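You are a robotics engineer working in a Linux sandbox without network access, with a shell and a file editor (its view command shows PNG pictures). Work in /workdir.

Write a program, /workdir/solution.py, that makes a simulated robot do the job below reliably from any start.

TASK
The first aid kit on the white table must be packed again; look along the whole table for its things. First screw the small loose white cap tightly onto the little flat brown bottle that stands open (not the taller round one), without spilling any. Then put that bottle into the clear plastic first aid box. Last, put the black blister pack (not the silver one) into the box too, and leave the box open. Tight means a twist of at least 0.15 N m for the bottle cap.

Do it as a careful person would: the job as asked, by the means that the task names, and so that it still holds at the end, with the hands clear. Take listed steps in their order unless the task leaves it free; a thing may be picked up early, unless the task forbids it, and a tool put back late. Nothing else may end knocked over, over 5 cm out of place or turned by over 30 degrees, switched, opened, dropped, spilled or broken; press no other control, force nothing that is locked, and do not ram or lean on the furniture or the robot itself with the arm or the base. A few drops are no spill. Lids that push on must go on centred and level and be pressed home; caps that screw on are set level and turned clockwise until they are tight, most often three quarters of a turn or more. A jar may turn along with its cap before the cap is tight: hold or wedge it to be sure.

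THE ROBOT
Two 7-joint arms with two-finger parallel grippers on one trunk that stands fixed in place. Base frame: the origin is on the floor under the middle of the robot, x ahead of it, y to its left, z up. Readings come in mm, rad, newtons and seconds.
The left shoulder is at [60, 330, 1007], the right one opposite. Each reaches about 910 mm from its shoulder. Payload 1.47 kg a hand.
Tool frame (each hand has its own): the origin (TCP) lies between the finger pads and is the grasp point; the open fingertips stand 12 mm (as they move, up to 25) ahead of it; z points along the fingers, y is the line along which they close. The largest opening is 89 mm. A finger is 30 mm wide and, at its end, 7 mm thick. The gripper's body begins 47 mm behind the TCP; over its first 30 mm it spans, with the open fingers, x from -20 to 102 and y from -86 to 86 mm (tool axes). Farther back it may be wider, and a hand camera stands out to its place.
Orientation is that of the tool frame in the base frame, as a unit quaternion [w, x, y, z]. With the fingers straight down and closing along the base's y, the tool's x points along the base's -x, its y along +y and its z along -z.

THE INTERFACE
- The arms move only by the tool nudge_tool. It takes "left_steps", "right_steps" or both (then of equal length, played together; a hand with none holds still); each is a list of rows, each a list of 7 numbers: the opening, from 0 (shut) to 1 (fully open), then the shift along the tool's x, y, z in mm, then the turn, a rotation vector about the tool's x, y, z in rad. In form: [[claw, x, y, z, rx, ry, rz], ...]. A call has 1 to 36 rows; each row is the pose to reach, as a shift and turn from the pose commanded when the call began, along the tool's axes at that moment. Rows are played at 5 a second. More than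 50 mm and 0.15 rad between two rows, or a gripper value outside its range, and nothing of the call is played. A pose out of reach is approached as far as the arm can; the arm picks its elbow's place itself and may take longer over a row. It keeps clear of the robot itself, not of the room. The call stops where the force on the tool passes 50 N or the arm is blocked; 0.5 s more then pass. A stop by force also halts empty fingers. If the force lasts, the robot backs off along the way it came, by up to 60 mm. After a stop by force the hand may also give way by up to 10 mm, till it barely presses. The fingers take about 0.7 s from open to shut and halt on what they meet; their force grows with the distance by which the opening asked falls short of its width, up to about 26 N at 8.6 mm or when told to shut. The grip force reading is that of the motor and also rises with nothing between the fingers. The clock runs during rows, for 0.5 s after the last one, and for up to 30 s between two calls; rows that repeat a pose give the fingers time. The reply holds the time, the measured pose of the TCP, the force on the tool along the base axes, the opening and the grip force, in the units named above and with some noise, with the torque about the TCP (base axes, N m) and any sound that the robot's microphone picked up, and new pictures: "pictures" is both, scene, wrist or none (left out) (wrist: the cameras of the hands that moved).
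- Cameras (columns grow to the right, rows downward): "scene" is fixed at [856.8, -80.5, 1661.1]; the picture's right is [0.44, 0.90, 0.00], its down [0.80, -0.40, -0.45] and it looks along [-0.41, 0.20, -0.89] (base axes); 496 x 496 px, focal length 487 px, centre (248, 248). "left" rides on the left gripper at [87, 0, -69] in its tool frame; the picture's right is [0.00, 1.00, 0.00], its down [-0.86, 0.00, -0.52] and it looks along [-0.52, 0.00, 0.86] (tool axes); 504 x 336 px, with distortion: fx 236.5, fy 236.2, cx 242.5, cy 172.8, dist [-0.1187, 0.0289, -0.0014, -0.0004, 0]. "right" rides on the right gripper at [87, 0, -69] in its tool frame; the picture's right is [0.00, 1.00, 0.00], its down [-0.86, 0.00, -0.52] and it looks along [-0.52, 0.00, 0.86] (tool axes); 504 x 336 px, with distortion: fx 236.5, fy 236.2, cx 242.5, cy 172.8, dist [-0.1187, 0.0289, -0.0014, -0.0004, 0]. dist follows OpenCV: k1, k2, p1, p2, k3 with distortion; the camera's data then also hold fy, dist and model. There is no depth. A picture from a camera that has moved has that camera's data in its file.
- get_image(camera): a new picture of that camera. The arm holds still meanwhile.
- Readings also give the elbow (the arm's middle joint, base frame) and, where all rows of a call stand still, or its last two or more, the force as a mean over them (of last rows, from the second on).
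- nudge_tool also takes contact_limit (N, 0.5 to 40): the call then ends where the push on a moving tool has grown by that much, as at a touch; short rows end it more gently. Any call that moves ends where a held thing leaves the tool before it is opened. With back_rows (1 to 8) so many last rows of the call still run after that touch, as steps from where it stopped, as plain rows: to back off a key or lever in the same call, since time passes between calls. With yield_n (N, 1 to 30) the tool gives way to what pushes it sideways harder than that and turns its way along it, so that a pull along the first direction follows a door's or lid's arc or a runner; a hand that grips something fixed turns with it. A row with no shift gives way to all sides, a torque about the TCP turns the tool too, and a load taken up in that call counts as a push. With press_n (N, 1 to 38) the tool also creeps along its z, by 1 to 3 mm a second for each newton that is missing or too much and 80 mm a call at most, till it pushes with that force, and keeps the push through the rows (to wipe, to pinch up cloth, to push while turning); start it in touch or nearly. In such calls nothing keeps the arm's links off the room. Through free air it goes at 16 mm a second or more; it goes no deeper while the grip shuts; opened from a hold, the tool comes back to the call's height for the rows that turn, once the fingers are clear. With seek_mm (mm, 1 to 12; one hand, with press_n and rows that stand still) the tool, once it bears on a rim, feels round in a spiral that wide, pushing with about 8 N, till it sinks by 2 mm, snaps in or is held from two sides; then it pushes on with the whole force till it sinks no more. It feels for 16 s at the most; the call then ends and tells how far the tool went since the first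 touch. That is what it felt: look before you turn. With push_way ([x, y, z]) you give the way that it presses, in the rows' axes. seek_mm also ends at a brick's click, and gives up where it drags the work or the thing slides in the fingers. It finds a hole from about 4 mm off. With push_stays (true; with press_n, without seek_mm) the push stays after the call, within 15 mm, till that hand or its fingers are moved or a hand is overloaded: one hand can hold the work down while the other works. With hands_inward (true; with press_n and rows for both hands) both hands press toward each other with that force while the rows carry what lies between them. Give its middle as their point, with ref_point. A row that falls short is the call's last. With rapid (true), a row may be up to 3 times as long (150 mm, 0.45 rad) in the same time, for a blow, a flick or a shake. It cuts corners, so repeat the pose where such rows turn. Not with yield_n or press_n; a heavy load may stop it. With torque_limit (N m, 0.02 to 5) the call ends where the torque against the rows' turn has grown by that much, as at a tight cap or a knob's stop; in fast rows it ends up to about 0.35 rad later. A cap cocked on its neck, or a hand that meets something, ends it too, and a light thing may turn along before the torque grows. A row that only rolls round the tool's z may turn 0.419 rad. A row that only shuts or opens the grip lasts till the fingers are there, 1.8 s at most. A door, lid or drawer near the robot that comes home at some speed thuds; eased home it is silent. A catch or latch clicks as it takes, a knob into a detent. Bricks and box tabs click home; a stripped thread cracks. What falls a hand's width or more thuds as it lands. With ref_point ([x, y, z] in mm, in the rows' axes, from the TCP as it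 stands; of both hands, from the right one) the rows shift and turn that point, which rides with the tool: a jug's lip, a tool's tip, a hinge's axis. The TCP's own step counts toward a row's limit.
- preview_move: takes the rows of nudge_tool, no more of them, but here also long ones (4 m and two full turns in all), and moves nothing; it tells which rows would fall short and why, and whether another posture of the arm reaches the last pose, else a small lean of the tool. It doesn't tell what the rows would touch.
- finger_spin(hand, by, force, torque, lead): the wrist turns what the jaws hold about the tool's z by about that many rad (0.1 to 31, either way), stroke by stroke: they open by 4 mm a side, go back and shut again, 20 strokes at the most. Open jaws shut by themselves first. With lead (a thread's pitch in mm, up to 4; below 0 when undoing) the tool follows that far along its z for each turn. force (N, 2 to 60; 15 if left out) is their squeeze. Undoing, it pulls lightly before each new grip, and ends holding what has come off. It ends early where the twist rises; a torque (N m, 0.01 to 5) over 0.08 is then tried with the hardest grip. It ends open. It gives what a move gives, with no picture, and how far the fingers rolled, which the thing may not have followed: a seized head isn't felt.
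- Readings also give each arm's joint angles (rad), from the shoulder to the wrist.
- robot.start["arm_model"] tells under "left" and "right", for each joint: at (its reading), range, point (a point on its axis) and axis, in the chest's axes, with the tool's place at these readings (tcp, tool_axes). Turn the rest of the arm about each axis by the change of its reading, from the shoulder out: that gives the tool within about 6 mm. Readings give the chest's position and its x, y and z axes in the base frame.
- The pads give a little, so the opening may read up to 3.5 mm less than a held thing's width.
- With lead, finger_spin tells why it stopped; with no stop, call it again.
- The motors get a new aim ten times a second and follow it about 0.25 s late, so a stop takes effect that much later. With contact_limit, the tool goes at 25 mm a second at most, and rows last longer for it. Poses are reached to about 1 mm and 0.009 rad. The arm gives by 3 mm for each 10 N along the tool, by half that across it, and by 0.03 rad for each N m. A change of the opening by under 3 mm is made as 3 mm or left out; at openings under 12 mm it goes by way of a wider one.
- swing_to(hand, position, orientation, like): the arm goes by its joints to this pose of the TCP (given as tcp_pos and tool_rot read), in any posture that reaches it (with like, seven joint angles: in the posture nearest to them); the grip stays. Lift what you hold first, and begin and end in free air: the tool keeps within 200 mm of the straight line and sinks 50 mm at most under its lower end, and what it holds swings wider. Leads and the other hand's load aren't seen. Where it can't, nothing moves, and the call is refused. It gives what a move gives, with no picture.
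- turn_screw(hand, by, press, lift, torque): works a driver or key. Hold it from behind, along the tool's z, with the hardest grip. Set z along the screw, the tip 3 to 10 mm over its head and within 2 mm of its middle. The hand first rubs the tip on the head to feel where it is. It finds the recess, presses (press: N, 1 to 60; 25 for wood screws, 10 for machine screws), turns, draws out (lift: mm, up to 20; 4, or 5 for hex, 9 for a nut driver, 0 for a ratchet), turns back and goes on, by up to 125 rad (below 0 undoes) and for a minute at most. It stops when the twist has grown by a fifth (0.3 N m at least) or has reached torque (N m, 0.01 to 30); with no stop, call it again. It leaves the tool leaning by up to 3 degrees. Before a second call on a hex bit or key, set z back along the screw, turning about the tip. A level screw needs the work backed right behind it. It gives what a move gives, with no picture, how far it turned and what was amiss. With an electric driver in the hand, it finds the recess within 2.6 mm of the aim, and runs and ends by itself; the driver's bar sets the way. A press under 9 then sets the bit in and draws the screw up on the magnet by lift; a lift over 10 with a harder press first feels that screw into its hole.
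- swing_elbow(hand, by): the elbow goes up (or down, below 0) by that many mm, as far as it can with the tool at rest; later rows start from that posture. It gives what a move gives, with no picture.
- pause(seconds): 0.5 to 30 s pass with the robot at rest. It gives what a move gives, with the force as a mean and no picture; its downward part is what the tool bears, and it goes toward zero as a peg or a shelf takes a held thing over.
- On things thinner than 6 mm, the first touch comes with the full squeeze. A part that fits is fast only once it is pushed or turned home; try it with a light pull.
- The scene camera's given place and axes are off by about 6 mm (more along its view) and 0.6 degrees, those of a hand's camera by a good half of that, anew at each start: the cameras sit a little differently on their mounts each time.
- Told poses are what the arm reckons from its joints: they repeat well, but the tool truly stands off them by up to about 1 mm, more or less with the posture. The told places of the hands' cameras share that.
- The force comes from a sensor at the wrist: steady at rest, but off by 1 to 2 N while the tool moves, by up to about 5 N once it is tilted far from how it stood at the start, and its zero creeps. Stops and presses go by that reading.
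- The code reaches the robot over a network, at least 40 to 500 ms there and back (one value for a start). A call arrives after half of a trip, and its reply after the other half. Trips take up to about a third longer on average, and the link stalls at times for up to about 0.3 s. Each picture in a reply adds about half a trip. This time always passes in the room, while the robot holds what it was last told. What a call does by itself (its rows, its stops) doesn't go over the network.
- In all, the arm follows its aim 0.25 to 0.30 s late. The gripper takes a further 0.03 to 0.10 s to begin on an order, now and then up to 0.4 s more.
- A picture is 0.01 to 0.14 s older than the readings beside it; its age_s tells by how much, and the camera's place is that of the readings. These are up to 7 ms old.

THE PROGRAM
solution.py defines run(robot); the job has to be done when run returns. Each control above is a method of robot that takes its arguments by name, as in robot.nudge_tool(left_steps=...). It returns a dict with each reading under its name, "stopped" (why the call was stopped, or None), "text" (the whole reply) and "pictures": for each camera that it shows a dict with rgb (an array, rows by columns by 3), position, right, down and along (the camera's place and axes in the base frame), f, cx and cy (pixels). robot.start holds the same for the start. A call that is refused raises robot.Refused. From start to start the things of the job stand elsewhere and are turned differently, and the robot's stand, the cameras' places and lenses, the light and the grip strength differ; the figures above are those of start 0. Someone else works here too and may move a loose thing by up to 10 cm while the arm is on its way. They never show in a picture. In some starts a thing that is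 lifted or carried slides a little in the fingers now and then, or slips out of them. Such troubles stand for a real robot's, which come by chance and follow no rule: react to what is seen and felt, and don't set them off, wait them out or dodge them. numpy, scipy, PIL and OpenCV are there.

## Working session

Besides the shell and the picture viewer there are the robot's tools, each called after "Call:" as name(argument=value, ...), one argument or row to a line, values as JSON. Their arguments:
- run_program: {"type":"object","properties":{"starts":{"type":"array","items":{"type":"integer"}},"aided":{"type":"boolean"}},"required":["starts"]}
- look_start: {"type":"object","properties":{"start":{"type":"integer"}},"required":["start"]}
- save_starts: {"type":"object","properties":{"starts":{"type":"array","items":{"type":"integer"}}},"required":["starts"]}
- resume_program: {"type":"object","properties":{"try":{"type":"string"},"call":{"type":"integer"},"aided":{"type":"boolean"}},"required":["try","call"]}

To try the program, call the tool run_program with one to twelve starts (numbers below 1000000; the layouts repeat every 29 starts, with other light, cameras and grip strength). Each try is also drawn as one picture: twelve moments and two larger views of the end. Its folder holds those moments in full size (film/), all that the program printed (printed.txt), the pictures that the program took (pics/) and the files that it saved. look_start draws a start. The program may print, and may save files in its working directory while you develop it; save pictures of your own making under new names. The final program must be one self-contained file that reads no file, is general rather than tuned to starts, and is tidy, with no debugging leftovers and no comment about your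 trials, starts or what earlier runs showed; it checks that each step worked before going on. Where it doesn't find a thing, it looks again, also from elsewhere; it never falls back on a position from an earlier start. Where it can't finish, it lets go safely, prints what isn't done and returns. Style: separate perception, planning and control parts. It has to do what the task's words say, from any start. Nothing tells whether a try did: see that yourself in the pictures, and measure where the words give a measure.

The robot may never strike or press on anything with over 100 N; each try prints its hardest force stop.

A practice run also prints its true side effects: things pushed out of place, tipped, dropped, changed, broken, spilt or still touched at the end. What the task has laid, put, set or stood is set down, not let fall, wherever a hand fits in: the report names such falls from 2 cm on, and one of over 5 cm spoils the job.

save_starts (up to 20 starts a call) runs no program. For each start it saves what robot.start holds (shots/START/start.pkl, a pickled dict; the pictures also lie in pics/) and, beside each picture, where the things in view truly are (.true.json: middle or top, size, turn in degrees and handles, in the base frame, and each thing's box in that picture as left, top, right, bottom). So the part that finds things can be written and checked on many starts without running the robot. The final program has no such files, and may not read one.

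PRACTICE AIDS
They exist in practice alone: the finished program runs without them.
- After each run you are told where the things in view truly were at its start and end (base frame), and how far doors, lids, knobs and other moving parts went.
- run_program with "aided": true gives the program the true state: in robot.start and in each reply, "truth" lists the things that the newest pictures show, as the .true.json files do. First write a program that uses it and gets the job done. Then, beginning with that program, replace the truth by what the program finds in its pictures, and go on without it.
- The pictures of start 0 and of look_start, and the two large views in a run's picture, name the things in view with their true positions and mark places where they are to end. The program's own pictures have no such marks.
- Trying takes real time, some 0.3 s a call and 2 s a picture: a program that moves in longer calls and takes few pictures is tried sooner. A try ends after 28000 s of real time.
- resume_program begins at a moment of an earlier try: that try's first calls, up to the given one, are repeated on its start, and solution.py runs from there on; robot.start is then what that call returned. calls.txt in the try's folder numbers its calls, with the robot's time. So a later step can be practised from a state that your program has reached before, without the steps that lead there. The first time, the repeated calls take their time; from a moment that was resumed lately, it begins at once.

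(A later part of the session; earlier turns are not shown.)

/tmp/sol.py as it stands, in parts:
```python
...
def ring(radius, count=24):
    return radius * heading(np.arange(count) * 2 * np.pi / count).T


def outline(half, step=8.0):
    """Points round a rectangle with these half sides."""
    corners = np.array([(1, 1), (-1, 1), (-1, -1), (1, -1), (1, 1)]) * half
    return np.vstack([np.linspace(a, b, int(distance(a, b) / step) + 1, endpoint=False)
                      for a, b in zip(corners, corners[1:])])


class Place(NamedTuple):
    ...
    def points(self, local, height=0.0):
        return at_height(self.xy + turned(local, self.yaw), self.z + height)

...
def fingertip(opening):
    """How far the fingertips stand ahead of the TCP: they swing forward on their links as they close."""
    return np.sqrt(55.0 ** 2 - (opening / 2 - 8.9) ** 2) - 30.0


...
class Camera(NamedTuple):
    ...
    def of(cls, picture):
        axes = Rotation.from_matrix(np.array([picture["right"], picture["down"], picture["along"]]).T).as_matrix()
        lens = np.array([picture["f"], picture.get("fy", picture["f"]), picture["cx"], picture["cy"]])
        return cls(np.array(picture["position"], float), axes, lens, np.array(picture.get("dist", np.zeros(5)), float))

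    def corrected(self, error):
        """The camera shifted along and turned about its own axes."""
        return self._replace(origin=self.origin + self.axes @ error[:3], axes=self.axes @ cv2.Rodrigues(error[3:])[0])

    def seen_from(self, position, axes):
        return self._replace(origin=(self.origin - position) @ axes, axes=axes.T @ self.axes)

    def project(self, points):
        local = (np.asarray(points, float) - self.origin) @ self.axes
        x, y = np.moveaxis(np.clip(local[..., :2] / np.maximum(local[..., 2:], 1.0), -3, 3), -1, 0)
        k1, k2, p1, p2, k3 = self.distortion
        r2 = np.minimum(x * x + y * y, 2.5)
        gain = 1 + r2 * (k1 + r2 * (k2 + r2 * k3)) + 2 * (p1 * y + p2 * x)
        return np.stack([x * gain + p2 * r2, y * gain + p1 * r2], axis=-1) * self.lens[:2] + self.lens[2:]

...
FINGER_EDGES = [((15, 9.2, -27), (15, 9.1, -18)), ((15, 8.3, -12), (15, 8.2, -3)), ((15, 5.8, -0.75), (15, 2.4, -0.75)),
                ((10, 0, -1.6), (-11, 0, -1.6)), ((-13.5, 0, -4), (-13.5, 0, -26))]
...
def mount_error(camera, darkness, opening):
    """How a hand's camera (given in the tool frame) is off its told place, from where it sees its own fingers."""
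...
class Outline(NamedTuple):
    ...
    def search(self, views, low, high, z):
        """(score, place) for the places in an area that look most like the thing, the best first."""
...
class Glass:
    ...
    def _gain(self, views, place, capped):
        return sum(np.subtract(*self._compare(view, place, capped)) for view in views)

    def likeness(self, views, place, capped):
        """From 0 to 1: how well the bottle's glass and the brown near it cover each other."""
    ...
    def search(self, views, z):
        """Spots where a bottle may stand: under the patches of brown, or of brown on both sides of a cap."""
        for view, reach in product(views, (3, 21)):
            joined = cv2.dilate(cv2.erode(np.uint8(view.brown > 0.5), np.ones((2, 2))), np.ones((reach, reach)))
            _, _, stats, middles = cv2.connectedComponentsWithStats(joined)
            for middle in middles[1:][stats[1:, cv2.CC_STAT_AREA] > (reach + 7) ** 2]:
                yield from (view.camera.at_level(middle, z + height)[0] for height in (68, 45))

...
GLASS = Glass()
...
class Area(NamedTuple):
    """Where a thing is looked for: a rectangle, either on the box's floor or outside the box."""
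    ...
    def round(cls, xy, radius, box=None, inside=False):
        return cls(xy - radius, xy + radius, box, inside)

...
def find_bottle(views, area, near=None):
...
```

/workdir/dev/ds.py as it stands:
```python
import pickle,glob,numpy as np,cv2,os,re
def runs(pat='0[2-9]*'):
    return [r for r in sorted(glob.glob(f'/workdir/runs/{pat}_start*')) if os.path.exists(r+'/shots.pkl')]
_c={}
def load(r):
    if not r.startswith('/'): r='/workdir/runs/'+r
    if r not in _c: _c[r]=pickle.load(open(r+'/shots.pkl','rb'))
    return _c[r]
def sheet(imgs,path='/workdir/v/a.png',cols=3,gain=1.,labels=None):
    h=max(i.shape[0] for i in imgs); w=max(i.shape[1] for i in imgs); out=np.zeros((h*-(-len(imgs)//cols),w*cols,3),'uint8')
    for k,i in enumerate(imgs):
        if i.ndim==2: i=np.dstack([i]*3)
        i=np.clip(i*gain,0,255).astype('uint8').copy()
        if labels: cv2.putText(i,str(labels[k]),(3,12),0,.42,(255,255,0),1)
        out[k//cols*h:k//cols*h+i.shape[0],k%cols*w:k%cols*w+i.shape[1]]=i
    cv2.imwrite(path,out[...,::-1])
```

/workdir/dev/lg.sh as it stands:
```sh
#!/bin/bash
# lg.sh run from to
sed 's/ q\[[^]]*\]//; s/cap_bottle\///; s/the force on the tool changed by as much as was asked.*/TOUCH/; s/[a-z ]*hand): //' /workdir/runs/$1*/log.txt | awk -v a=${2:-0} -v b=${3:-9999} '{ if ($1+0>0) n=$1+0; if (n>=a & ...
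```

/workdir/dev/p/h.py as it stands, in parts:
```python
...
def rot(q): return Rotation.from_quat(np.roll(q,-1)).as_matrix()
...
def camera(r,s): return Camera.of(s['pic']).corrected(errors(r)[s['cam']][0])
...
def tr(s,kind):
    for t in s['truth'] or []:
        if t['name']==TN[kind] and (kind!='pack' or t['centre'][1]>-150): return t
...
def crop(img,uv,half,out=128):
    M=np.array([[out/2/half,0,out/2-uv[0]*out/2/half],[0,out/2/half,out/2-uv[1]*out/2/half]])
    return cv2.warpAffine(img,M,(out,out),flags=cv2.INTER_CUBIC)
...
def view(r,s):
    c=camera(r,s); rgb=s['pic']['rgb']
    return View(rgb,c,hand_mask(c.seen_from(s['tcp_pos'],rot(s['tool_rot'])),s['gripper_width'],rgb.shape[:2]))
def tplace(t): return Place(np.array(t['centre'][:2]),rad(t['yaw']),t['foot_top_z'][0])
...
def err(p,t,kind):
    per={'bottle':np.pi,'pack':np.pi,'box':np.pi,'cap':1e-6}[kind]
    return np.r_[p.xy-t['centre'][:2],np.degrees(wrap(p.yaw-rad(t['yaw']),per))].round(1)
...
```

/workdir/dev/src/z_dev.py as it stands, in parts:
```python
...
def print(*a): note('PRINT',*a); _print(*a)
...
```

Call:
run_program(
  starts=[0,1,3,4,5,6,7,8],
  aided=true,
)

```text
start 0: the program ran to its end; ended at 330 s after 175 calls; force stops 0; side effects: none; picture: runs/030_start0/film.png
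truly, at the start (base frame, mm): antiseptic bottle middle [640.0, -48.0, 773.0], turned -103.0 degrees; first aid box middle [736.0, 211.0, 770.0], turned 1.0 degrees; blister pack middle [592.0, 322.0, 732.0], turned -7.0 degrees; bottle cap middle [610.0, -110.0, 737.0], turned 0.0 degrees; gauze bandage middle [694.0, 217.0, 751.0]; contents list middle [585.0, -345.0, 731.0], its own corners [[538.0, -422.0, 730.0], [643.0, -415.0, 730.0], [632.0, -268.0, 730.0], [528.0, -275.0, 731.0]], 100% lying open; surgical tape roll middle [689.0, 130.0, 757.0], turned 90.0 degrees; cotton wool roll middle [737.0, 288.0, 753.0]; first aid lid middle [736.0, 210.0, 736.0], turned -179.0 degrees; blister pack middle [695.0, -310.0, 732.0], turned 14.0 degrees
truly, at the end (base frame, mm): antiseptic bottle middle [775.0, 138.0, 779.0], turned 1.0 degrees; first aid box middle [736.0, 211.0, 770.0], turned 1.0 degrees; blister pack middle [757.0, 210.0, 738.0], turned 2.0 degrees; contents list middle [585.0, -345.0, 731.0], its own corners [[538.0, -422.0, 730.0], [643.0, -415.0, 730.0], [632.0, -268.0, 730.0], [528.0, -275.0, 731.0]], 100% lying open; rubber stamp middle [550.0, -525.0, 769.0], turned 80.0 degrees; hand gel pump bottle middle [560.0, -615.0, 818.0], turned 100.0 degrees; blister pack middle [695.0, -310.0, 732.0], turned 14.0 degrees; gauze bandage middle [694.0, 217.0, 751.0]; inspection card middle [655.0, -485.0, 730.0], its own corners [[602.0, -528.0, 730.0], [712.0, -522.0, 730.0], [708.0, -442.0, 730.0], [598.0, -448.0, 730.0]], 100% lying open; tweezer arm middle [707.0, -391.0, 735.0], turned to -0.0 degrees (shut 0.0, open 2.0); cotton wool roll middle [737.0, 288.0, 753.0]; tweezers middle [700.0, -390.0, 732.0], turned 84.0 degrees; surgical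 tape roll middle [689.0, 130.0, 757.0], turned 90.0 degrees; first aid lid middle [736.0, 211.0, 736.0], turned -179.0 degrees; bottle cap middle [775.0, 138.0, 819.0], turned 63.0 degrees
truly, parts that move: tweezer arm turns from 0 (shut) to 2 (open) degrees: -0 at the start, -0 to -0 on the way, -0 at the end; Monday lid turns from 0 (shut) to 125 (open) degrees: -0 at the start, -0 to -0 on the way, -0 at the end; Tuesday lid turns from 0 (shut) to 125 (open) degrees: -0 at the start, -0 to -0 on the way, -0 at the end; Wednesday lid turns from 0 (shut) to 125 (open) degrees: -0 at the start, -0 to -0 on the way, -0 at the end; Thursday lid turns from 0 (shut) to 125 (open) degrees: -0 at the start, -0 to -0 on the way, -0 at the end; Friday lid turns from 0 (shut) to 125 (open) degrees: -0 at the start, -0 to -0 on the way, -0 at the end; Saturday lid turns from 0 (shut) to 125 (open) degrees: -0 at the start, -0 to -0 on the way, -0 at the end; hand gel pump bottle pump slides from 0 (shut) to 13 (open) mm: -0 at the start, -0 to -0 on the way, -0 at the end
The cap is tight: 0.24 N m after 353 degrees.
The kit is packed.

start 1: the program ran to its end; ended at 295 s after 161 calls; force stops 0; side effects: none; picture: runs/030_start1/film.png
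truly, at the start (base frame, mm): antiseptic bottle middle [540.0, -3.0, 773.0], turned 58.0 degrees; first aid box middle [686.0, 261.0, 770.0], turned 1.0 degrees; blister pack middle [533.0, 423.0, 732.0], turned -47.0 degrees; bottle cap middle [560.0, -60.0, 737.0], turned 0.0 degrees; contents list middle [535.0, -295.0, 731.0], its own corners [[488.0, -372.0, 730.0], [593.0, -365.0, 730.0], [582.0, -218.0, 730.0], [478.0, -225.0, 731.0]], 100% lying open
truly, at the end (base frame, mm): antiseptic bottle middle [725.0, 186.0, 779.0], turned -179.0 degrees; first aid box middle [686.0, 261.0, 770.0], turned 1.0 degrees; blister pack middle [708.0, 262.0, 738.0], turned -88.0 degrees; contents list middle [535.0, -295.0, 731.0], its own corners [[488.0, -372.0, 730.0], [593.0, -365.0, 730.0], [582.0, -218.0, 730.0], [478.0, -225.0, 731.0]], 100% lying open; rubber stamp middle [500.0, -475.0, 769.0], turned 80.0 degrees; lid middle [605.0, -540.0, 859.0], turned 80.0 degrees; hand gel pump bottle middle [510.0, -565.0, 818.0], turned 100.0 degrees; gauze bandage middle [644.0, 267.0, 751.0]; inspection card middle [605.0, -435.0, 730.0], its own corners [[552.0, -478.0, 730.0], [662.0, -472.0, 730.0], [658.0, -392.0, 730.0], [548.0, -398.0, 730.0]], 100% lying open; surgical tape roll middle [639.0, 180.0, 757.0], turned 90.0 degrees; blister pack middle [645.0, -260.0, 732.0], turned 14.0 degrees; tweezer arm middle [657.0, -341.0, 735.0], turned to -0.0 degrees (shut 0.0, open 2.0); medicine bottle middle [605.0, -540.0, 798.0], turned 80.0 degrees; tweezers middle [650.0, -340.0, 732.0], turned 84.0 degrees; cotton wool roll middle [687.0, 338.0, 753.0]; bottle cap middle [725.0, 186.0, 819.0], turned 65.0 degrees
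truly, parts that move: tweezer arm turns from 0 (shut) to 2 (open) degrees: -0 at the start, -0 to -0 on the way, -0 at the end; Monday lid turns from 0 (shut) to 125 (open) degrees: -0 at the start, -0 to -0 on the way, -0 at the end; Tuesday lid turns from 0 (shut) to 125 (open) degrees: -0 at the start, -0 to -0 on the way, -0 at the end; Wednesday lid turns from 0 (shut) to 125 (open) degrees: -0 at the start, -0 to -0 on the way, -0 at the end; Thursday lid turns from 0 (shut) to 125 (open) degrees: -0 at the start, -0 to -0 on the way, -0 at the end; Friday lid turns from 0 (shut) to 125 (open) degrees: -0 at the start, -0 to -0 on the way, -0 at the end; Saturday lid turns from 0 (shut) to 125 (open) degrees: -0 at the start, -0 to -0 on the way, -0 at the end; Sunday lid turns from 0 (shut) to 125 (open) degrees: -0 at the start, -0 to -0 on the way, -0 at the end
The cap is tight: 0.27 N m after 356 degrees.
The kit is packed.

start 3: the program ran to its end; ended at 354 s after 168 calls; force stops 0; side effects: none; picture: runs/030_start3/film.png
truly, at the start (base frame, mm): antiseptic bottle middle [552.0, -126.0, 773.0], turned -121.0 degrees; first aid box middle [736.0, 211.0, 770.0], turned 1.0 degrees; blister pack middle [590.0, 397.0, 732.0], turned 82.0 degrees; bottle cap middle [610.0, -110.0, 737.0], turned 0.0 degrees; contents list middle [585.0, -345.0, 731.0], its own corners [[538.0, -422.0, 730.0], [643.0, -415.0, 730.0], [632.0, -268.0, 730.0], [528.0, -275.0, 731.0]], 100% lying open; blister pack middle [695.0, -310.0, 732.0], turned 14.0 degrees
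truly, at the end (base frame, mm): antiseptic bottle middle [779.0, 137.0, 779.0], turned 1.0 degrees; first aid box middle [737.0, 211.0, 770.0], turned 1.0 degrees; blister pack middle [762.0, 212.0, 738.0], turned 91.0 degrees; contents list middle [585.0, -345.0, 731.0], its own corners [[538.0, -422.0, 730.0], [643.0, -415.0, 730.0], [632.0, -268.0, 730.0], [528.0, -275.0, 731.0]], 100% lying open; rubber stamp middle [550.0, -525.0, 769.0], turned 80.0 degrees; hand gel pump bottle middle [560.0, -615.0, 818.0], turned 100.0 degrees; blister pack middle [695.0, -310.0, 732.0], turned 14.0 degrees; gauze bandage middle [696.0, 216.0, 751.0]; inspection card middle [655.0, -485.0, 730.0], its own corners [[602.0, -528.0, 730.0], [712.0, -522.0, 730.0], [708.0, -442.0, 730.0], [598.0, -448.0, 730.0]], 100% lying open; tweezer arm middle [707.0, -391.0, 735.0], turned to -0.0 degrees (shut 0.0, open 2.0); cotton wool roll middle [738.0, 287.0, 753.0]; tweezers middle [700.0, -390.0, 732.0], turned 84.0 degrees; surgical tape roll middle [692.0, 129.0, 757.0], turned 91.0 degrees; medicine bottle middle [655.0, -590.0, 798.0], turned 80.0 degrees; Monday lid middle [772.0, -322.0, 754.0], turned to -0.0 degrees (shut 0.0, open 125.0); first aid lid middle [736.0, 210.0, 736.0], turned -179.0 degrees
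truly, parts that move: tweezer arm turns from 0 (shut) to 2 (open) degrees: -0 at the start, -0 to -0 on the way, -0 at the end; Monday lid turns from 0 (shut) to 125 (open) degrees: -0 at the start, -0 to -0 on the way, -0 at the end; Tuesday lid turns from 0 (shut) to 125 (open) degrees: -0 at the start, -0 to -0 on the way, -0 at the end; Wednesday lid turns from 0 (shut) to 125 (open) degrees: -0 at the start, -0 to -0 on the way, -0 at the end; Thursday lid turns from 0 (shut) to 125 (open) degrees: -0 at the start, -0 to -0 on the way, -0 at the end; Friday lid turns from 0 (shut) to 125 (open) degrees: -0 at the start, -0 to -0 on the way, -0 at the end; Saturday lid turns from 0 (shut) to 125 (open) degrees: -0 at the start, -0 to -0 on the way, -0 at the end; hand gel pump bottle pump slides from 0 (shut) to 13 (open) mm: -0 at the start, -0 to -0 on the way, -0 at the end
The cap is tight: 0.26 N m after 355 degrees.
The kit is packed.

start 4: the program ran to its end; ended at 351 s after 179 calls; force stops 0; side effects: none; picture: runs/030_start4/film.png
truly, at the start (base frame, mm): antiseptic bottle middle [746.0, -43.0, 773.0], turned -75.0 degrees; first aid box middle [636.0, 211.0, 770.0], turned 1.0 degrees; blister pack middle [456.0, 392.0, 732.0], turned 88.0 degrees; bottle cap middle [510.0, -110.0, 737.0], turned 0.0 degrees; gauze bandage middle [594.0, 217.0, 751.0]; surgical tape roll middle [589.0, 130.0, 757.0], turned 90.0 degrees; cotton wool roll middle [637.0, 288.0, 753.0]; contents list middle [485.0, -345.0, 731.0], its own corners [[438.0, -422.0, 730.0], [543.0, -415.0, 730.0], [532.0, -268.0, 730.0], [428.0, -275.0, 731.0]], 100% lying open
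truly, at the end (base frame, mm): antiseptic bottle middle [674.0, 136.0, 779.0], turned 1.0 degrees; first aid box middle [636.0, 211.0, 770.0], turned 1.0 degrees; blister pack middle [659.0, 208.0, 738.0], turned 91.0 degrees; contents list middle [485.0, -345.0, 731.0], its own corners [[438.0, -422.0, 730.0], [543.0, -415.0, 730.0], [532.0, -268.0, 730.0], [428.0, -275.0, 731.0]], 100% lying open; blister pack middle [595.0, -310.0, 732.0], turned 14.0 degrees; gauze bandage middle [594.0, 217.0, 751.0]; rubber stamp middle [450.0, -525.0, 769.0], turned 80.0 degrees; lid middle [555.0, -590.0, 859.0], turned 80.0 degrees; cotton wool roll middle [637.0, 288.0, 753.0]; tweezer arm middle [607.0, -391.0, 735.0], turned to -0.0 degrees (shut 0.0, open 2.0); tweezers middle [600.0, -390.0, 732.0], turned 84.0 degrees; inspection card middle [555.0, -485.0, 730.0], its own corners [[502.0, -528.0, 730.0], [612.0, -522.0, 730.0], [608.0, -442.0, 730.0], [498.0, -448.0, 730.0]], 100% lying open; Monday lid middle [672.0, -322.0, 754.0], turned to -0.0 degrees (shut 0.0, open 125.0); surgical tape roll middle [589.0, 130.0, 757.0], turned 90.0 degrees; bottle cap middle [674.0, 136.0, 819.0], turned 91.0 degrees; hand gel pump bottle middle [460.0, -615.0, 818.0], turned 100.0 degrees
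truly, parts that move: tweezer arm turns from 0 (shut) to 2 (open) degrees: -0 at the start, -0 to -0 on the way, -0 at the end; Monday lid turns from 0 (shut) to 125 (open) degrees: -0 at the start, -0 to -0 on the way, -0 at the end; Tuesday lid turns from 0 (shut) to 125 (open) degrees: -0 at the start, -0 to -0 on the way, -0 at the end; Wednesday lid turns from 0 (shut) to 125 (open) degrees: -0 at the start, -0 to -0 on the way, -0 at the end; Thursday lid turns from 0 (shut) to 125 (open) degrees: -0 at the start, -0 to -0 on the way, -0 at the end; Friday lid turns from 0 (shut) to 125 (open) degrees: -0 at the start, -0 to -0 on the way, -0 at the end; Saturday lid turns from 0 (shut) to 125 (open) degrees: -0 at the start, -0 to -0 on the way, -0 at the end; Sunday lid turns from 0 (shut) to 125 (open) degrees: -0 at the start, -0 to -0 on the way, -0 at the end
The cap is tight: 0.26 N m after 355 degrees.
The kit is packed.

start 5: the program ran to its end; ended at 357 s after 197 calls; force stops 0; side effects: none; picture: runs/030_start5/film.png
truly, at the start (base frame, mm): antiseptic bottle middle [531.0, 176.0, 773.0], turned 154.0 degrees; first aid box middle [686.0, 211.0, 770.0], turned 1.0 degrees; blister pack middle [525.0, 262.0, 732.0], turned -150.0 degrees; bottle cap middle [560.0, -110.0, 737.0], turned 0.0 degrees; gauze bandage middle [644.0, 217.0, 751.0]; cotton wool roll middle [687.0, 288.0, 753.0]; surgical tape roll middle [639.0, 130.0, 757.0], turned 90.0 degrees; first aid lid middle [686.0, 210.0, 736.0], turned -179.0 degrees; crepe bandage middle [730.0, 48.0, 750.0]; contents list middle [535.0, -345.0, 731.0], its own corners [[488.0, -422.0, 730.0], [593.0, -415.0, 730.0], [582.0, -268.0, 730.0], [478.0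, -275.0, 731.0]], 100% lying open; wipe sachet middle [794.0, 307.0, 732.0]; blister pack middle [645.0, -310.0, 732.0], turned 14.0 degrees
truly, at the end (base frame, mm): antiseptic bottle middle [728.0, 137.0, 779.0], turned -179.0 degrees; first aid box middle [686.0, 211.0, 770.0], turned 1.0 degrees; blister pack middle [709.0, 211.0, 738.0], turned -178.0 degrees; contents list middle [535.0, -345.0, 731.0], its own corners [[488.0, -422.0, 730.0], [593.0, -415.0, 730.0], [582.0, -268.0, 730.0], [478.0, -275.0, 731.0]], 100% lying open; rubber stamp middle [500.0, -525.0, 769.0], turned 80.0 degrees; blister pack middle [645.0, -310.0, 732.0], turned 14.0 degrees; gauze bandage middle [645.0, 217.0, 751.0]; cotton wool roll middle [687.0, 287.0, 753.0]; hand gel pump bottle middle [510.0, -615.0, 818.0], turned 100.0 degrees; inspection card middle [605.0, -485.0, 730.0], its own corners [[552.0, -528.0, 730.0], [662.0, -522.0, 730.0], [658.0, -442.0, 730.0], [548.0, -448.0, 730.0]], 100% lying open; surgical tape roll middle [640.0, 130.0, 757.0], turned 90.0 degrees; first aid lid middle [686.0, 210.0, 736.0], turned -179.0 degrees; bottle cap middle [728.0, 137.0, 819.0], turned 62.0 degrees
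truly, parts that move: tweezer arm turns from 0 (shut) to 2 (open) degrees: -0 at the start, -0 to -0 on the way, -0 at the end; Monday lid turns from 0 (shut) to 125 (open) degrees: -0 at the start, -0 to -0 on the way, -0 at the end; Tuesday lid turns from 0 (shut) to 125 (open) degrees: -0 at the start, -0 to -0 on the way, -0 at the end; Wednesday lid turns from 0 (shut) to 125 (open) degrees: -0 at the start, -0 to -0 on the way, -0 at the end; Thursday lid turns from 0 (shut) to 125 (open) degrees: -0 at the start, -0 to -0 on the way, -0 at the end; Friday lid turns from 0 (shut) to 125 (open) degrees: -0 at the start, -0 to -0 on the way, -0 at the end; Saturday lid turns from 0 (shut) to 125 (open) degrees: -0 at the start, -0 to -0 on the way, -0 at the end; Sunday lid turns from 0 (shut) to 125 (open) degrees: -0 at the start, -0 to -0 on the way, -0 at the end
The cap is tight: 0.27 N m after 355 degrees.
Attempt 1: there is no way to take the pack into the box.
The kit is packed.

start 6: the program ran to its end; ended at 453 s after 242 calls; force stops 0; side effects: none; picture: runs/030_start6/film.png
truly, at the start (base frame, mm): antiseptic bottle middle [679.0, -9.0, 773.0], turned 52.0 degrees; first aid box middle [736.0, 211.0, 770.0], turned 1.0 degrees; blister pack middle [591.0, 240.0, 732.0], turned 69.0 degrees; bottle cap middle [610.0, -110.0, 737.0], turned 0.0 degrees; contents list middle [585.0, -345.0, 731.0], its own corners [[538.0, -422.0, 730.0], [643.0, -415.0, 730.0], [632.0, -268.0, 730.0], [528.0, -275.0, 731.0]], 100% lying open; blister pack middle [695.0, -310.0, 732.0], turned 14.0 degrees
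truly, at the end (base frame, mm): antiseptic bottle middle [775.0, 133.0, 779.0], turned -179.0 degrees; first aid box middle [736.0, 210.0, 770.0], turned 1.0 degrees; blister pack middle [761.0, 206.0, 738.0], turned 89.0 degrees; contents list middle [585.0, -345.0, 731.0], its own corners [[538.0, -422.0, 730.0], [643.0, -415.0, 730.0], [632.0, -268.0, 730.0], [528.0, -275.0, 731.0]], 100% lying open; rubber stamp middle [550.0, -525.0, 769.0], turned 80.0 degrees; hand gel pump bottle middle [560.0, -615.0, 818.0], turned 100.0 degrees; blister pack middle [695.0, -310.0, 732.0], turned 14.0 degrees; gauze bandage middle [695.0, 216.0, 751.0]; cotton wool roll middle [737.0, 286.0, 753.0]; surgical tape roll middle [689.0, 129.0, 757.0], turned 90.0 degrees; first aid lid middle [736.0, 210.0, 736.0], turned -179.0 degrees; bottle cap middle [775.0, 133.0, 819.0], turned 78.0 degrees
truly, parts that move: tweezer arm turns from 0 (shut) to 2 (open) degrees: -0 at the start, -0 to -0 on the way, -0 at the end; Monday lid turns from 0 (shut) to 125 (open) degrees: -0 at the start, -0 to -0 on the way, -0 at the end; Tuesday lid turns from 0 (shut) to 125 (open) degrees: -0 at the start, -0 to -0 on the way, -0 at the end; Wednesday lid turns from 0 (shut) to 125 (open) degrees: -0 at the start, -0 to -0 on the way, -0 at the end; Thursday lid turns from 0 (shut) to 125 (open) degrees: -0 at the start, -0 to -0 on the way, -0 at the end; Friday lid turns from 0 (shut) to 125 (open) degrees: -0 at the start, -0 to -0 on the way, -0 at the end; Saturday lid turns from 0 (shut) to 125 (open) degrees: -0 at the start, -0 to -0 on the way, -0 at the end; hand gel pump bottle pump slides from 0 (shut) to 13 (open) mm: -0 at the start, -0 to -0 on the way, -0 at the end
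The cap is tight: 0.24 N m after 352 degrees.
Attempt 1: there is no way to take the pack into the box.
Attempt 2: there is no way to take the pack into the box.
Attempt 3: there is no way to take the pack into the box.
The kit is packed.

start 7: the program ran to its end; ended at 363 s after 164 calls; force stops 0; side effects: none; picture: runs/030_start7/film.png
truly, at the start (base frame, mm): antiseptic bottle middle [540.0, -202.0, 773.0], turned -127.0 degrees; first aid box middle [686.0, 211.0, 770.0], turned 1.0 degrees; blister pack middle [495.0, 320.0, 732.0], turned -126.0 degrees; bottle cap middle [560.0, -110.0, 737.0], turned 0.0 degrees; contents list middle [535.0, -345.0, 731.0], its own corners [[488.0, -422.0, 730.0], [593.0, -415.0, 730.0], [582.0, -268.0, 730.0], [478.0, -275.0, 731.0]], 100% lying open; blister pack middle [645.0, -310.0, 732.0], turned 14.0 degrees; surgical tape roll middle [639.0, 130.0, 757.0], turned 90.0 degrees; gauze bandage middle [644.0, 217.0, 751.0]; Monday lid middle [722.0, -322.0, 754.0], turned to -0.0 degrees (shut 0.0, open 125.0); tweezer arm middle [657.0, -391.0, 735.0], turned to -0.0 degrees (shut 0.0, open 2.0)
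truly, at the end (base frame, mm): antiseptic bottle middle [724.0, 128.0, 779.0], turned 1.0 degrees; first aid box middle [686.0, 208.0, 770.0], turned 0.0 degrees; blister pack middle [708.0, 201.0, 738.0], turned -90.0 degrees; contents list middle [535.0, -345.0, 731.0], its own corners [[488.0, -422.0, 730.0], [593.0, -415.0, 730.0], [582.0, -268.0, 730.0], [478.0, -275.0, 731.0]], 100% lying open; rubber stamp middle [500.0, -525.0, 769.0], turned 80.0 degrees; blister pack middle [645.0, -310.0, 732.0], turned 14.0 degrees; gauze bandage middle [645.0, 214.0, 751.0]; tweezer arm middle [657.0, -391.0, 735.0], turned to -0.0 degrees (shut 0.0, open 2.0); cotton wool roll middle [688.0, 284.0, 753.0]; hand gel pump bottle middle [510.0, -615.0, 818.0], turned 100.0 degrees; inspection card middle [605.0, -485.0, 730.0], its own corners [[552.0, -528.0, 730.0], [662.0, -522.0, 730.0], [658.0, -442.0, 730.0], [548.0, -448.0, 730.0]], 100% lying open; tweezers middle [650.0, -390.0, 732.0], turned 84.0 degrees; surgical tape roll middle [639.0, 127.0, 757.0], turned 89.0 degrees; Monday lid middle [722.0, -322.0, 754.0], turned to -0.0 degrees (shut 0.0, open 125.0); first aid lid middle [686.0, 210.0, 736.0], turned -179.0 degrees; bottle cap middle [724.0, 128.0, 819.0], turned 62.0 degrees
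truly, parts that move: Monday lid turns from 0 (shut) to 125 (open) degrees: -0 at the start, -0 to -0 on the way, -0 at the end; tweezer arm turns from 0 (shut) to 2 (open) degrees: -0 at the start, -0 to -0 on the way, -0 at the end; Tuesday lid turns from 0 (shut) to 125 (open) degrees: -0 at the start, -0 to -0 on the way, -0 at the end; Wednesday lid turns from 0 (shut) to 125 (open) degrees: -0 at the start, -0 to -0 on the way, -0 at the end; Thursday lid turns from 0 (shut) to 125 (open) degrees: -0 at the start, -0 to -0 on the way, -0 at the end; Friday lid turns from 0 (shut) to 125 (open) degrees: -0 at the start, -0 to -0 on the way, -0 at the end; Saturday lid turns from 0 (shut) to 125 (open) degrees: -0 at the start, -0 to -0 on the way, -0 at the end; Sunday lid turns from 0 (shut) to 125 (open) degrees: -0 at the start, -0 to -0 on the way, -0 at the end
The cap is tight: 0.24 N m after 352 degrees.
The kit is packed.

start 8: the program ran to its end; ended at 331 s after 171 calls; force stops 0; side effects: blister pack was let fall 2 cm into its place; picture: runs/030_start8/film.png
truly, at the start (base frame, mm): antiseptic bottle middle [599.0, 179.0, 773.0], turned 52.0 degrees; first aid box middle [786.0, 211.0, 770.0], turned 1.0 degrees; blister pack middle [686.0, 426.0, 732.0], turned -62.0 degrees; bottle cap middle [660.0, -110.0, 737.0], turned 0.0 degrees; surgical tape roll middle [739.0, 130.0, 757.0], turned 90.0 degrees; crepe bandage middle [830.0, 48.0, 750.0]; gauze bandage middle [744.0, 217.0, 751.0]; first aid lid middle [786.0, 210.0, 736.0], turned -179.0 degrees; contents list middle [635.0, -345.0, 731.0], its own corners [[588.0, -422.0, 730.0], [693.0, -415.0, 730.0], [682.0, -268.0, 730.0], [578.0, -275.0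, 731.0]], 100% lying open
truly, at the end (base frame, mm): antiseptic bottle middle [825.0, 138.0, 779.0], turned -178.0 degrees; first aid box middle [786.0, 211.0, 770.0], turned 1.0 degrees; blister pack middle [812.0, 210.0, 738.0], turned -89.0 degrees; contents list middle [635.0, -345.0, 731.0], its own corners [[588.0, -422.0, 730.0], [693.0, -415.0, 730.0], [682.0, -268.0, 730.0], [578.0, -275.0, 731.0]], 100% lying open; blister pack middle [745.0, -310.0, 732.0], turned 14.0 degrees; gauze bandage middle [744.0, 217.0, 751.0]; tweezer arm middle [757.0, -391.0, 735.0], turned to -0.0 degrees (shut 0.0, open 2.0); tweezers middle [750.0, -390.0, 732.0], turned 84.0 degrees; cotton wool roll middle [787.0, 288.0, 753.0]; surgical tape roll middle [739.0, 130.0, 757.0], turned 90.0 degrees
truly, parts that move: tweezer arm turns from 0 (shut) to 2 (open) degrees: -0 at the start, -0 to -0 on the way, -0 at the end; Monday lid turns from 0 (shut) to 125 (open) degrees: -0 at the start, -0 to -0 on the way, -0 at the end; Tuesday lid turns from 0 (shut) to 125 (open) degrees: -0 at the start, -0 to -0 on the way, -0 at the end; Wednesday lid turns from 0 (shut) to 125 (open) degrees: -0 at the start, -0 to -0 on the way, -0 at the end; Thursday lid turns from 0 (shut) to 125 (open) degrees: -0 at the start, -0 to -0 on the way, -0 at the end; Friday lid turns from 0 (shut) to 125 (open) degrees: -0 at the start, -0 to -0 on the way, -0 at the end
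The cap is tight: 0.27 N m after 355 degrees.
The kit is packed.
```

```bash
cd /workdir/dev; cat > errs.py <<'E'
import re,sys,glob,numpy as np,collections
G=collections.defaultdict(list)
for f in sorted(sum([glob.glob(f'/workdir/runs/{p}*/log.txt') for p in sys.argv[1:]],[])):
    last=''
    for l in open(f):
        if not l.startswith('    #'): last=l; continue
        m=re.search(r'locate (\w+) (in)? (\[.*?\]|None) (ERR|TRUE)? ?(\[.*?\])?',l)
        if not m: continue
        ctx='survey' if 'park' in last or 'survey' in last else 'close' if 'still_there' in last else 'inspect' if 'inspect_box' in last else 'far'
        if 'hold_bottle/reach' in last: ctx+=' hold'
        k=f"{m[1]} {m[2] or ''} {ctx}"
        if m[4]=='ERR':
            e=np.array(eval(m[5])); e[2]=(e[2]+45)%90-45; G[k].append(e)
            if np.abs(e[:2]).max()>(6 if ctx=='survey' else 4.5) or abs(e[2])>6: print(f.split('/')[-2],last.split()[0],k,e.round(1))
        elif m[3]=='None' and not m[2]: print(f.split('/')[-2],last.split()[0],k,'NONE')
for k,E in sorted(G.items()): E=np.array(E); print(f'{k:22}',len(E),'med',np.median(E,0).round(1),'sd',E.std(0).round(1))
E
python3 errs.py 030; grep -h 'locate box\|in \[' /workdir/runs/030_start{5,6,7}/log.txt | cut -c13-80
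```

```text
030_start0 19 bottle  far [-2.8 -7.3 -0.3]
030_start0 126 pack  close NONE
030_start1 19 bottle  far [-4.9 -4.8 -2.8]
030_start3 19 bottle  far [-4.4 -5.3  1.2]
030_start3 21 bottle  close [-5.3 -6.8 -0.5]
030_start4 125 pack  close NONE
030_start6 16 bottle  survey [ 0.9 -2.5 -7.8]
030_start6 21 bottle  close [-4.5 -4.9 -0.9]
030_start6 125 pack  close NONE
030_start7 16 box  survey [ 0.8 -8.7 -0.2]
030_start7 16 pack  survey [-0.1 -7.5 -1.1]
030_start7 19 bottle  far [-4.8 -3.8 -0.7]
030_start7 21 bottle  close [-6.  -4.8 -1. ]
030_start7 87 box  inspect [ 1.2 -6.9 -0.6]
030_start7 111 bottle in inspect [ 2.5 -5.  -1.1]
030_start7 126 pack  close NONE
030_start7 139 bottle in inspect [ 2.5 -5.  -1.5]
030_start7 162 bottle in inspect [ 2.4 -5.3 -1.9]
030_start7 162 pack in inspect [ 3.3 -6.5  0.2]
030_start8 16 cap  survey [ 0.9 -6.7  0. ]
030_start8 21 bottle  close [-4.6 -5.9 -0.2]
bottle  close          16 med [-0.8 -2.   0.2] sd [2.4 2.3 1.1]
bottle  close hold     8 med [ 0.6 -1.1  1.1] sd [1.5 1.4 1. ]
bottle  far            17 med [-0.4 -1.1 -0.2] sd [1.9 2.1 1.1]
bottle  far hold       8 med [0.1 0.2 1.2] sd [1.5 2.  1.3]
bottle  survey         8 med [ 0.8 -0.2 -0.9] sd [0.9 1.  2.6]
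bottle in inspect      28 med [ 1.1 -0.6 -1.5] sd [0.8 1.6 0.6]
box  inspect           36 med [ 0.4 -1.6 -0.1] sd [1.  1.4 0.3]
box  survey            12 med [ 0.6 -2.2 -0.2] sd [1.3 2.1 0.3]
cap  close             8 med [0.3 0.2 0. ] sd [0.8 0.3 0. ]
cap  far               8 med [0.3 0.2 0. ] sd [0.8 0.3 0. ]
cap  survey            7 med [ 0.4 -0.7  0. ] sd [1.4 2.3 0. ]
pack  close            17 med [-0.3  0.4 -0.2] sd [2.  1.9 0.4]
pack  far              41 med [-0.3 -0.4  0.2] sd [1.1 0.8 0.4]
pack  survey           12 med [ 0.3 -2.2 -0.2] sd [1.8 2.3 0.4]
pack in inspect        8 med [ 2.2 -1.2  0. ] sd [1.1 2.1 0.3]
 box  [689.9, 209.3, 0.5] ERR [3.9, -1.7, -0.5] 0.8s
 box  [688.8, 208.9, 0.9] ERR [2.8, -2.1, -0.1] 0.2s
 box  [688.8, 209.1, 0.9] ERR [2.8, -1.9, -0.1] 0.2s
 bottle in [730.1, 134.5, 0.3] ERR [2.1, -2.5, -0.7] 1.1s
 box  [688.3, 208.9, 0.7] ERR [2.3, -2.1, -0.3] 0.2s
 bottle in [729.9, 134.5, -0.9] ERR [1.9, -2.5, -1.9] 1.0s
 box  [689.6, 208.9, 0.3] ERR [3.6, -2.1, -0.7] 0.8s
 box  [688.8, 208.9, 0.9] ERR [2.8, -2.1, -0.1] 0.2s
 bottle in [730.0, 134.2, -1.5] ERR [2.0, -2.8, -2.5] 1.1s
 box  [688.6, 208.9, 0.9] ERR [2.6, -2.1, -0.1] 0.2s
 bottle in [729.7, 134.4, 0.9] ERR [1.7, -2.6, -0.1] 0.8s
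 pack in [712.9, 209.1, 181.6] ERR [3.9, -1.9, -0.4] 0.2s
 box  [736.4, 207.5, 1.1] ERR [0.4, -3.5, 0.1] 0.8s
 box  [736.2, 208.7, 1.2] ERR [0.2, -2.3, 0.2] 0.2s
 box  [736.2, 208.8, 1.2] ERR [0.2, -1.2, 0.2] 0.1s
 bottle in [776.3, 132.8, -0.6] ERR [1.3, -0.2, -1.6] 1.1s
 box  [736.2, 208.7, 1.1] ERR [0.2, -1.3, 0.1] 0.1s
 bottle in [776.2, 133.0, -0.2] ERR [1.2, 0.0, -1.2] 1.1s
 box  [736.2, 207.4, 1.1] ERR [0.2, -2.6, 0.1] 0.8s
 box  [736.2, 208.6, 1.1] ERR [0.2, -1.4, 0.1] 0.1s
 bottle in [776.1, 132.4, -1.2] ERR [1.1, -0.6, -2.2] 1.1s
 box  [736.4, 207.4, 1.1] ERR [0.4, -2.6, 0.1] 0.8s
 box  [736.4, 208.8, 1.1] ERR [0.4, -1.2, 0.1] 0.1s
 bottle in [776.2, 132.8, -1.0] ERR [1.2, -0.2, -2.0] 1.1s
 box  [736.0, 208.0, 1.2] ERR [-0.0, -2.0, 0.2] 0.8s
 box  [736.3, 208.7, 1.2] ERR [0.3, -1.3, 0.2] 0.2s
 bottle in [776.1, 132.7, -1.3] ERR [1.1, -0.3, -2.3] 1.2s
 box  [736.5, 208.8, 1.1] ERR [0.5, -1.2, 0.1] 0.2s
 bottle in [776.7, 133.1, -0.3] ERR [1.7, 0.1, -1.3] 1.1s
 pack in [762.9, 204.2, 89.0] ERR [1.9, -1.8, 0.0] 0.2s
 box  [686.8, 202.3, 0.8] ERR [0.8, -8.7, -0.2] 0.8s
 box  [687.2, 204.1, 0.4] ERR [1.2, -6.9, -0.6] 0.2s
 box  [687.3, 204.2, 0.6] ERR [1.3, -3.8, 0.6] 0.2s
 bottle in [726.5, 123.0, -0.1] ERR [2.5, -5.0, -1.1] 1.1s
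 box  [687.0, 204.1, 0.6] ERR [1.0, -3.9, 0.6] 0.2s
 bottle in [726.5, 123.0, -0.5] ERR [2.5, -5.0, -1.5] 1.1s
 box  [686.8, 204.2, 0.6] ERR [0.8, -3.8, 0.6] 0.2s
 bottle in [726.4, 122.7, -0.9] ERR [2.4, -5.3, -1.9] 1.2s
 pack in [711.3, 194.5, 90.2] ERR [3.3, -6.5, 0.2] 0.2s
```

```bash
cd /workdir/dev; ./lg.sh 030_start8 148 166 | sed 's/persist\/stow_pack\///'
```

```text
148 288.4 l transfer/reach/travel/move [533.8,392.3,866.2] y-1 t0 F[0.5,0.5,0.3] Tz0.03 w88.4/0.0 e336  
149 transfer/reach/look_and_adjust/look_again/view pic left
    # locate pack  [559.7, 392.5, 89.3] ERR [-0.3, -0.5, 0.3] 0.2s
150 290.8 l transfer/reach/move [533.1,392.7,755.8] y-0 t0 F[0.6,0.4,0.4] Tz0.02 w88.4/0.0 e345  
151 transfer/reach/still_there/look_again/view pic left
    # locate pack  [556.8, 396.3, -0.6] ERR [-3.2, 3.3, -89.6] 0.2s
152 293.6 l transfer/close_on/grasp/move [534.4,392.7,733.4] y-0 t-0 F[0.4,0.7,0.1] Tz0.03 w88.4/0.0 e344  
153 295.0 l transfer/close_on/grasp/set_fingers [533.8,392.9,733.4] y-1 t0 F[0.2,0.9,0.4] Tz0.02 w69.5/0.0 e346  
154 296.5 l transfer/close_on/grasp/set_fingers [533.6,392.6,733.5] y-1 t0 F[0.5,0.8,0.4] Tz0.02 w63.6/18.2 e346  
155 297.8 l transfer/carry/carry [534.1,392.3,755.0] y-0 t-0 F[0.4,0.6,0.0] Tz0.02 w63.6/18.5 e344  
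156 299.4 l transfer/carry/carry [588.3,392.0,756.5] y-1 t0 F[0.5,0.3,0.3] Tz0.02 w63.6/17.9 e344  
157 300.6 l transfer/carry/carry [599.9,382.1,755.1] y-0 t0 F[0.4,0.3,0.2] Tz0.02 w63.6/18.0 e343  
158 302.9 l transfer/carry/carry [599.8,382.1,859.2] y-0 t0 F[0.2,0.2,0.4] Tz0.02 w63.6/18.3 e340  
159 307.2 l transfer/carry/carry [785.0,209.8,859.0] y1 t11 F[0.7,0.6,0.0] Tz0.01 w63.6/18.6 e281  
160 311.3 l transfer/set_down [785.9,210.3,782.6] y1 t10 F[0.3,0.7,0.1] Tz0.0 w63.6/18.3 e279  
161 315.9 l transfer/set_down [785.6,209.7,758.6] y1 t10 F[0.8,-0.4,0.4] Tz0.03 w63.6/18.4 e279TOUCH
162 317.3 l transfer/set_down/set_fingers [785.6,209.7,758.6] y1 t10 F[0.5,-0.3,0.2] Tz0.03 w73.5/0.1 e279  
163 319.8 l transfer/move [785.5,209.8,875.7] y1 t10 F[0.7,0.3,0.0] Tz0.01 w73.5/0.1 e281  
164 321.8 l inspect_box/travel/withdraw/move [631.5,234.2,979.7] y1 t10 F[0.7,0.0,0.1] Tz0.02 w73.5/0.1 e307  
165 323.1 l inspect_box/travel/swing [635.9,259.5,980.5] y-0 t25 F[0.4,0.5,-0.2] Tz-0.01 w73.5/0.1 e318  
166 324.6 l inspect_box/travel/move [715.9,248.6,898.7] y-0 t25 F[0.4,0.2,0.1] Tz0.01 w88.8/0.1 e306  
```

```bash
cd /workdir/dev/p; cat > t15.py <<'E'
from h import *
np.set_printoptions(suppress=True,linewidth=200)
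for r in ds.runs(sys.argv[1]):
    d=ds.load(r)
    for side in('left','right'):
        S=[s for s in d['shots'] if s['cam']==side and s['gripper_width']>88][:3]; out=[]
        for n in (1,2,3):
            im=-np.max([s['pic']['rgb'].mean(2) for s in S[:n]],0).astype('f'); s=S[n-1]
            e,m=mount_error(Camera.of(s['pic']).seen_from(s['tcp_pos'],rot(s['tool_rot'])),im,s['gripper_width'])
            out.append(f"{(e*[1,1,1,1000,1000,1000]).round(1)} {m:.2f}" if n==3 else f'{m:.2f}')
        print(r[-10:],side[0],*out,[s['gripper_width'] for s in S])
E
python3 t15.py '03*'
```

```text
030_start0 l 0.14 0.10 [-1.7 -2.5  6.  -2.9 -4.8 -0.4] 0.09 [88.8, 88.8, 88.8]
030_start0 r 0.15 0.13 [ 2.   1.3  2.6 -5.5  1.5 -4.4] 0.12 [88.8, 88.8, 88.8]
030_start1 l 0.11 0.11 [ 1.3 -1.4 -3.1 12.1  2.4 -1.2] 0.10 [88.9, 88.9, 88.9]
030_start1 r 0.09 0.08 [ 2.   1.3 -6.5  1.   2.3 -3.1] 0.07 [88.9, 88.9, 88.9]
030_start3 l 0.12 0.11 [ 0.3 -1.6  4.5 -3.4  3.8 -1.5] 0.11 [88.8, 88.8, 88.8]
030_start3 r 0.09 0.07 [ 3.2 -2.1 -5.1  5.9  6.1 -2.9] 0.07 [88.8, 88.8, 88.8]
030_start4 l 0.09 0.10 [ 1.2  1.1 -1.1 -2.2  3.9 -1.7] 0.10 [88.8, 88.8, 88.8]
030_start4 r 0.11 0.12 [ 1.6  1.6  0.8 -3.3  2.6 -0.4] 0.12 [88.8, 88.8, 88.8]
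030_start5 l 0.10 0.09 [ 0.6 -3.3  0.6  3.3 11.1  3. ] 0.09 [88.8, 88.8, 88.8]
030_start5 r 0.10 0.11 [-2.  -2.7  1.3 -0.2 -7.7  1.9] 0.11 [88.8, 88.8, 88.8]
030_start6 l 0.18 0.44 [ -1.4   0.1   5.8  -1.9  22.2 -43.2] 0.43 [88.8, 88.8, 88.8]
030_start6 r 0.10 0.11 [ 1.6 -1.2  5.8 -3.6  0.4 -4.7] 0.12 [88.8, 88.8, 88.8]
030_start7 l 0.31 0.38 [-0.8 -0.2  0.2 -7.  34.6  3.9] 0.36 [88.7, 88.7, 88.7]
030_start7 r 0.12 0.12 [-1.2 -0.2 -1.9  0.8 -3.2 -7.9] 0.12 [88.7, 88.7, 88.7]
030_start8 l 0.19 0.18 [ 1.5 -0.2  0.8 -2.4 19.2  3.3] 0.18 [88.8, 88.8, 88.8]
030_start8 r 0.10 0.10 [-0.4 -0.9  3.6 -2.5 -2.1  4.6] 0.09 [88.8, 88.8, 88.8]
```

```bash
cd /workdir/dev/p; cat > t16.py <<'E'
from h import *
ims=[];lab=[]
for n in (6,7,8):
    r=f'/workdir/runs/030_start{n}'; S=[s for s in ds.load(r)['shots'] if s['cam']=='left'][:3]; s=S[-1]
    c=Camera.of(s['pic']).seen_from(s['tcp_pos'],rot(s['tool_rot'])); mx=np.max([s['pic']['rgb'].mean(2) for s in S],0).astype('f')
    e,m=mount_error(c,-mx,s['gripper_width']); im=np.dstack([(mx/mx.max())**.6*255]*3).astype('uint8')
    f=np.vstack([np.linspace(a,b,8) for a,b in FINGER_EDGES])+(0,44.4,fingertip(88.8)); f=np.vstack([f,f*(1,-1,1)])
    im=cv2.resize(im[186:],None,fx=1.4,fy=1.4)
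    for q in c.corrected(e).project(f): cv2.circle(im,(int(q[0]*1.4),int((q[1]-186)*1.4)),1,(255,0,0),-1)
    ims.append(im); lab.append(n)
for n in (0,3,7):
    r=f'/workdir/runs/030_start{n}'; s=[s for s in ds.load(r)['shots'] if s['n']==19][0]; v=view(r,s); t=tr(s,'bottle'); T=tplace(t)
    p=find_bottle([v],Area.round(T.xy,130),T); print(err(p,t,'bottle'),[(round(GLASS.likeness([v],q,c),2),round(GLASS._gain([v],q,c))) for q in (p,T) for c in (False,True)],s['gripper_width'])
    uv=v.camera.project(T.points((0,0),55)); row=[]
    for base in ((v.colour.clip(0,1.3)**.6*200).astype('uint8'),np.dstack([v.brown*200+40*~v.clear]*3).astype('uint8')):
        im=crop(base,uv,65,210)
        for pl,col in((T,(0,255,0)),(p,(255,0,0))):
            for q in v.camera.project(np.vstack([pl.points(outline((25.5,13.3)),60),pl.points(ring(7.7,12),87)])): cv2.circle(im,tuple(int(x) for x in (q-uv)*210/130+105),1,col,-1)
        row.append(im)
    ims.append(np.hstack(row)); lab.append(n)
ds.sheet([ims[k] for k in (0,3,1,4,2,5)],cols=2,labels=[lab[k] for k in (0,3,1,4,2,5)])
E
python3 t16.py
```

```text
[-2.7 -7.1 -0.1] [(np.float64(0.69), 862), (np.float64(0.83), 1201), (np.float64(0.8), 1105), (np.float64(0.69), 987)] 54.1
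[-5.  -5.2  1.3] [(np.float64(0.66), 668), (np.float64(0.87), 1107), (np.float64(0.71), 804), (np.float64(0.73), 913)] 54.0
[-4.7 -3.4 -0.6] [(np.float64(0.68), 694), (np.float64(0.86), 1055), (np.float64(0.67), 687), (np.float64(0.71), 849)] 54.0
```

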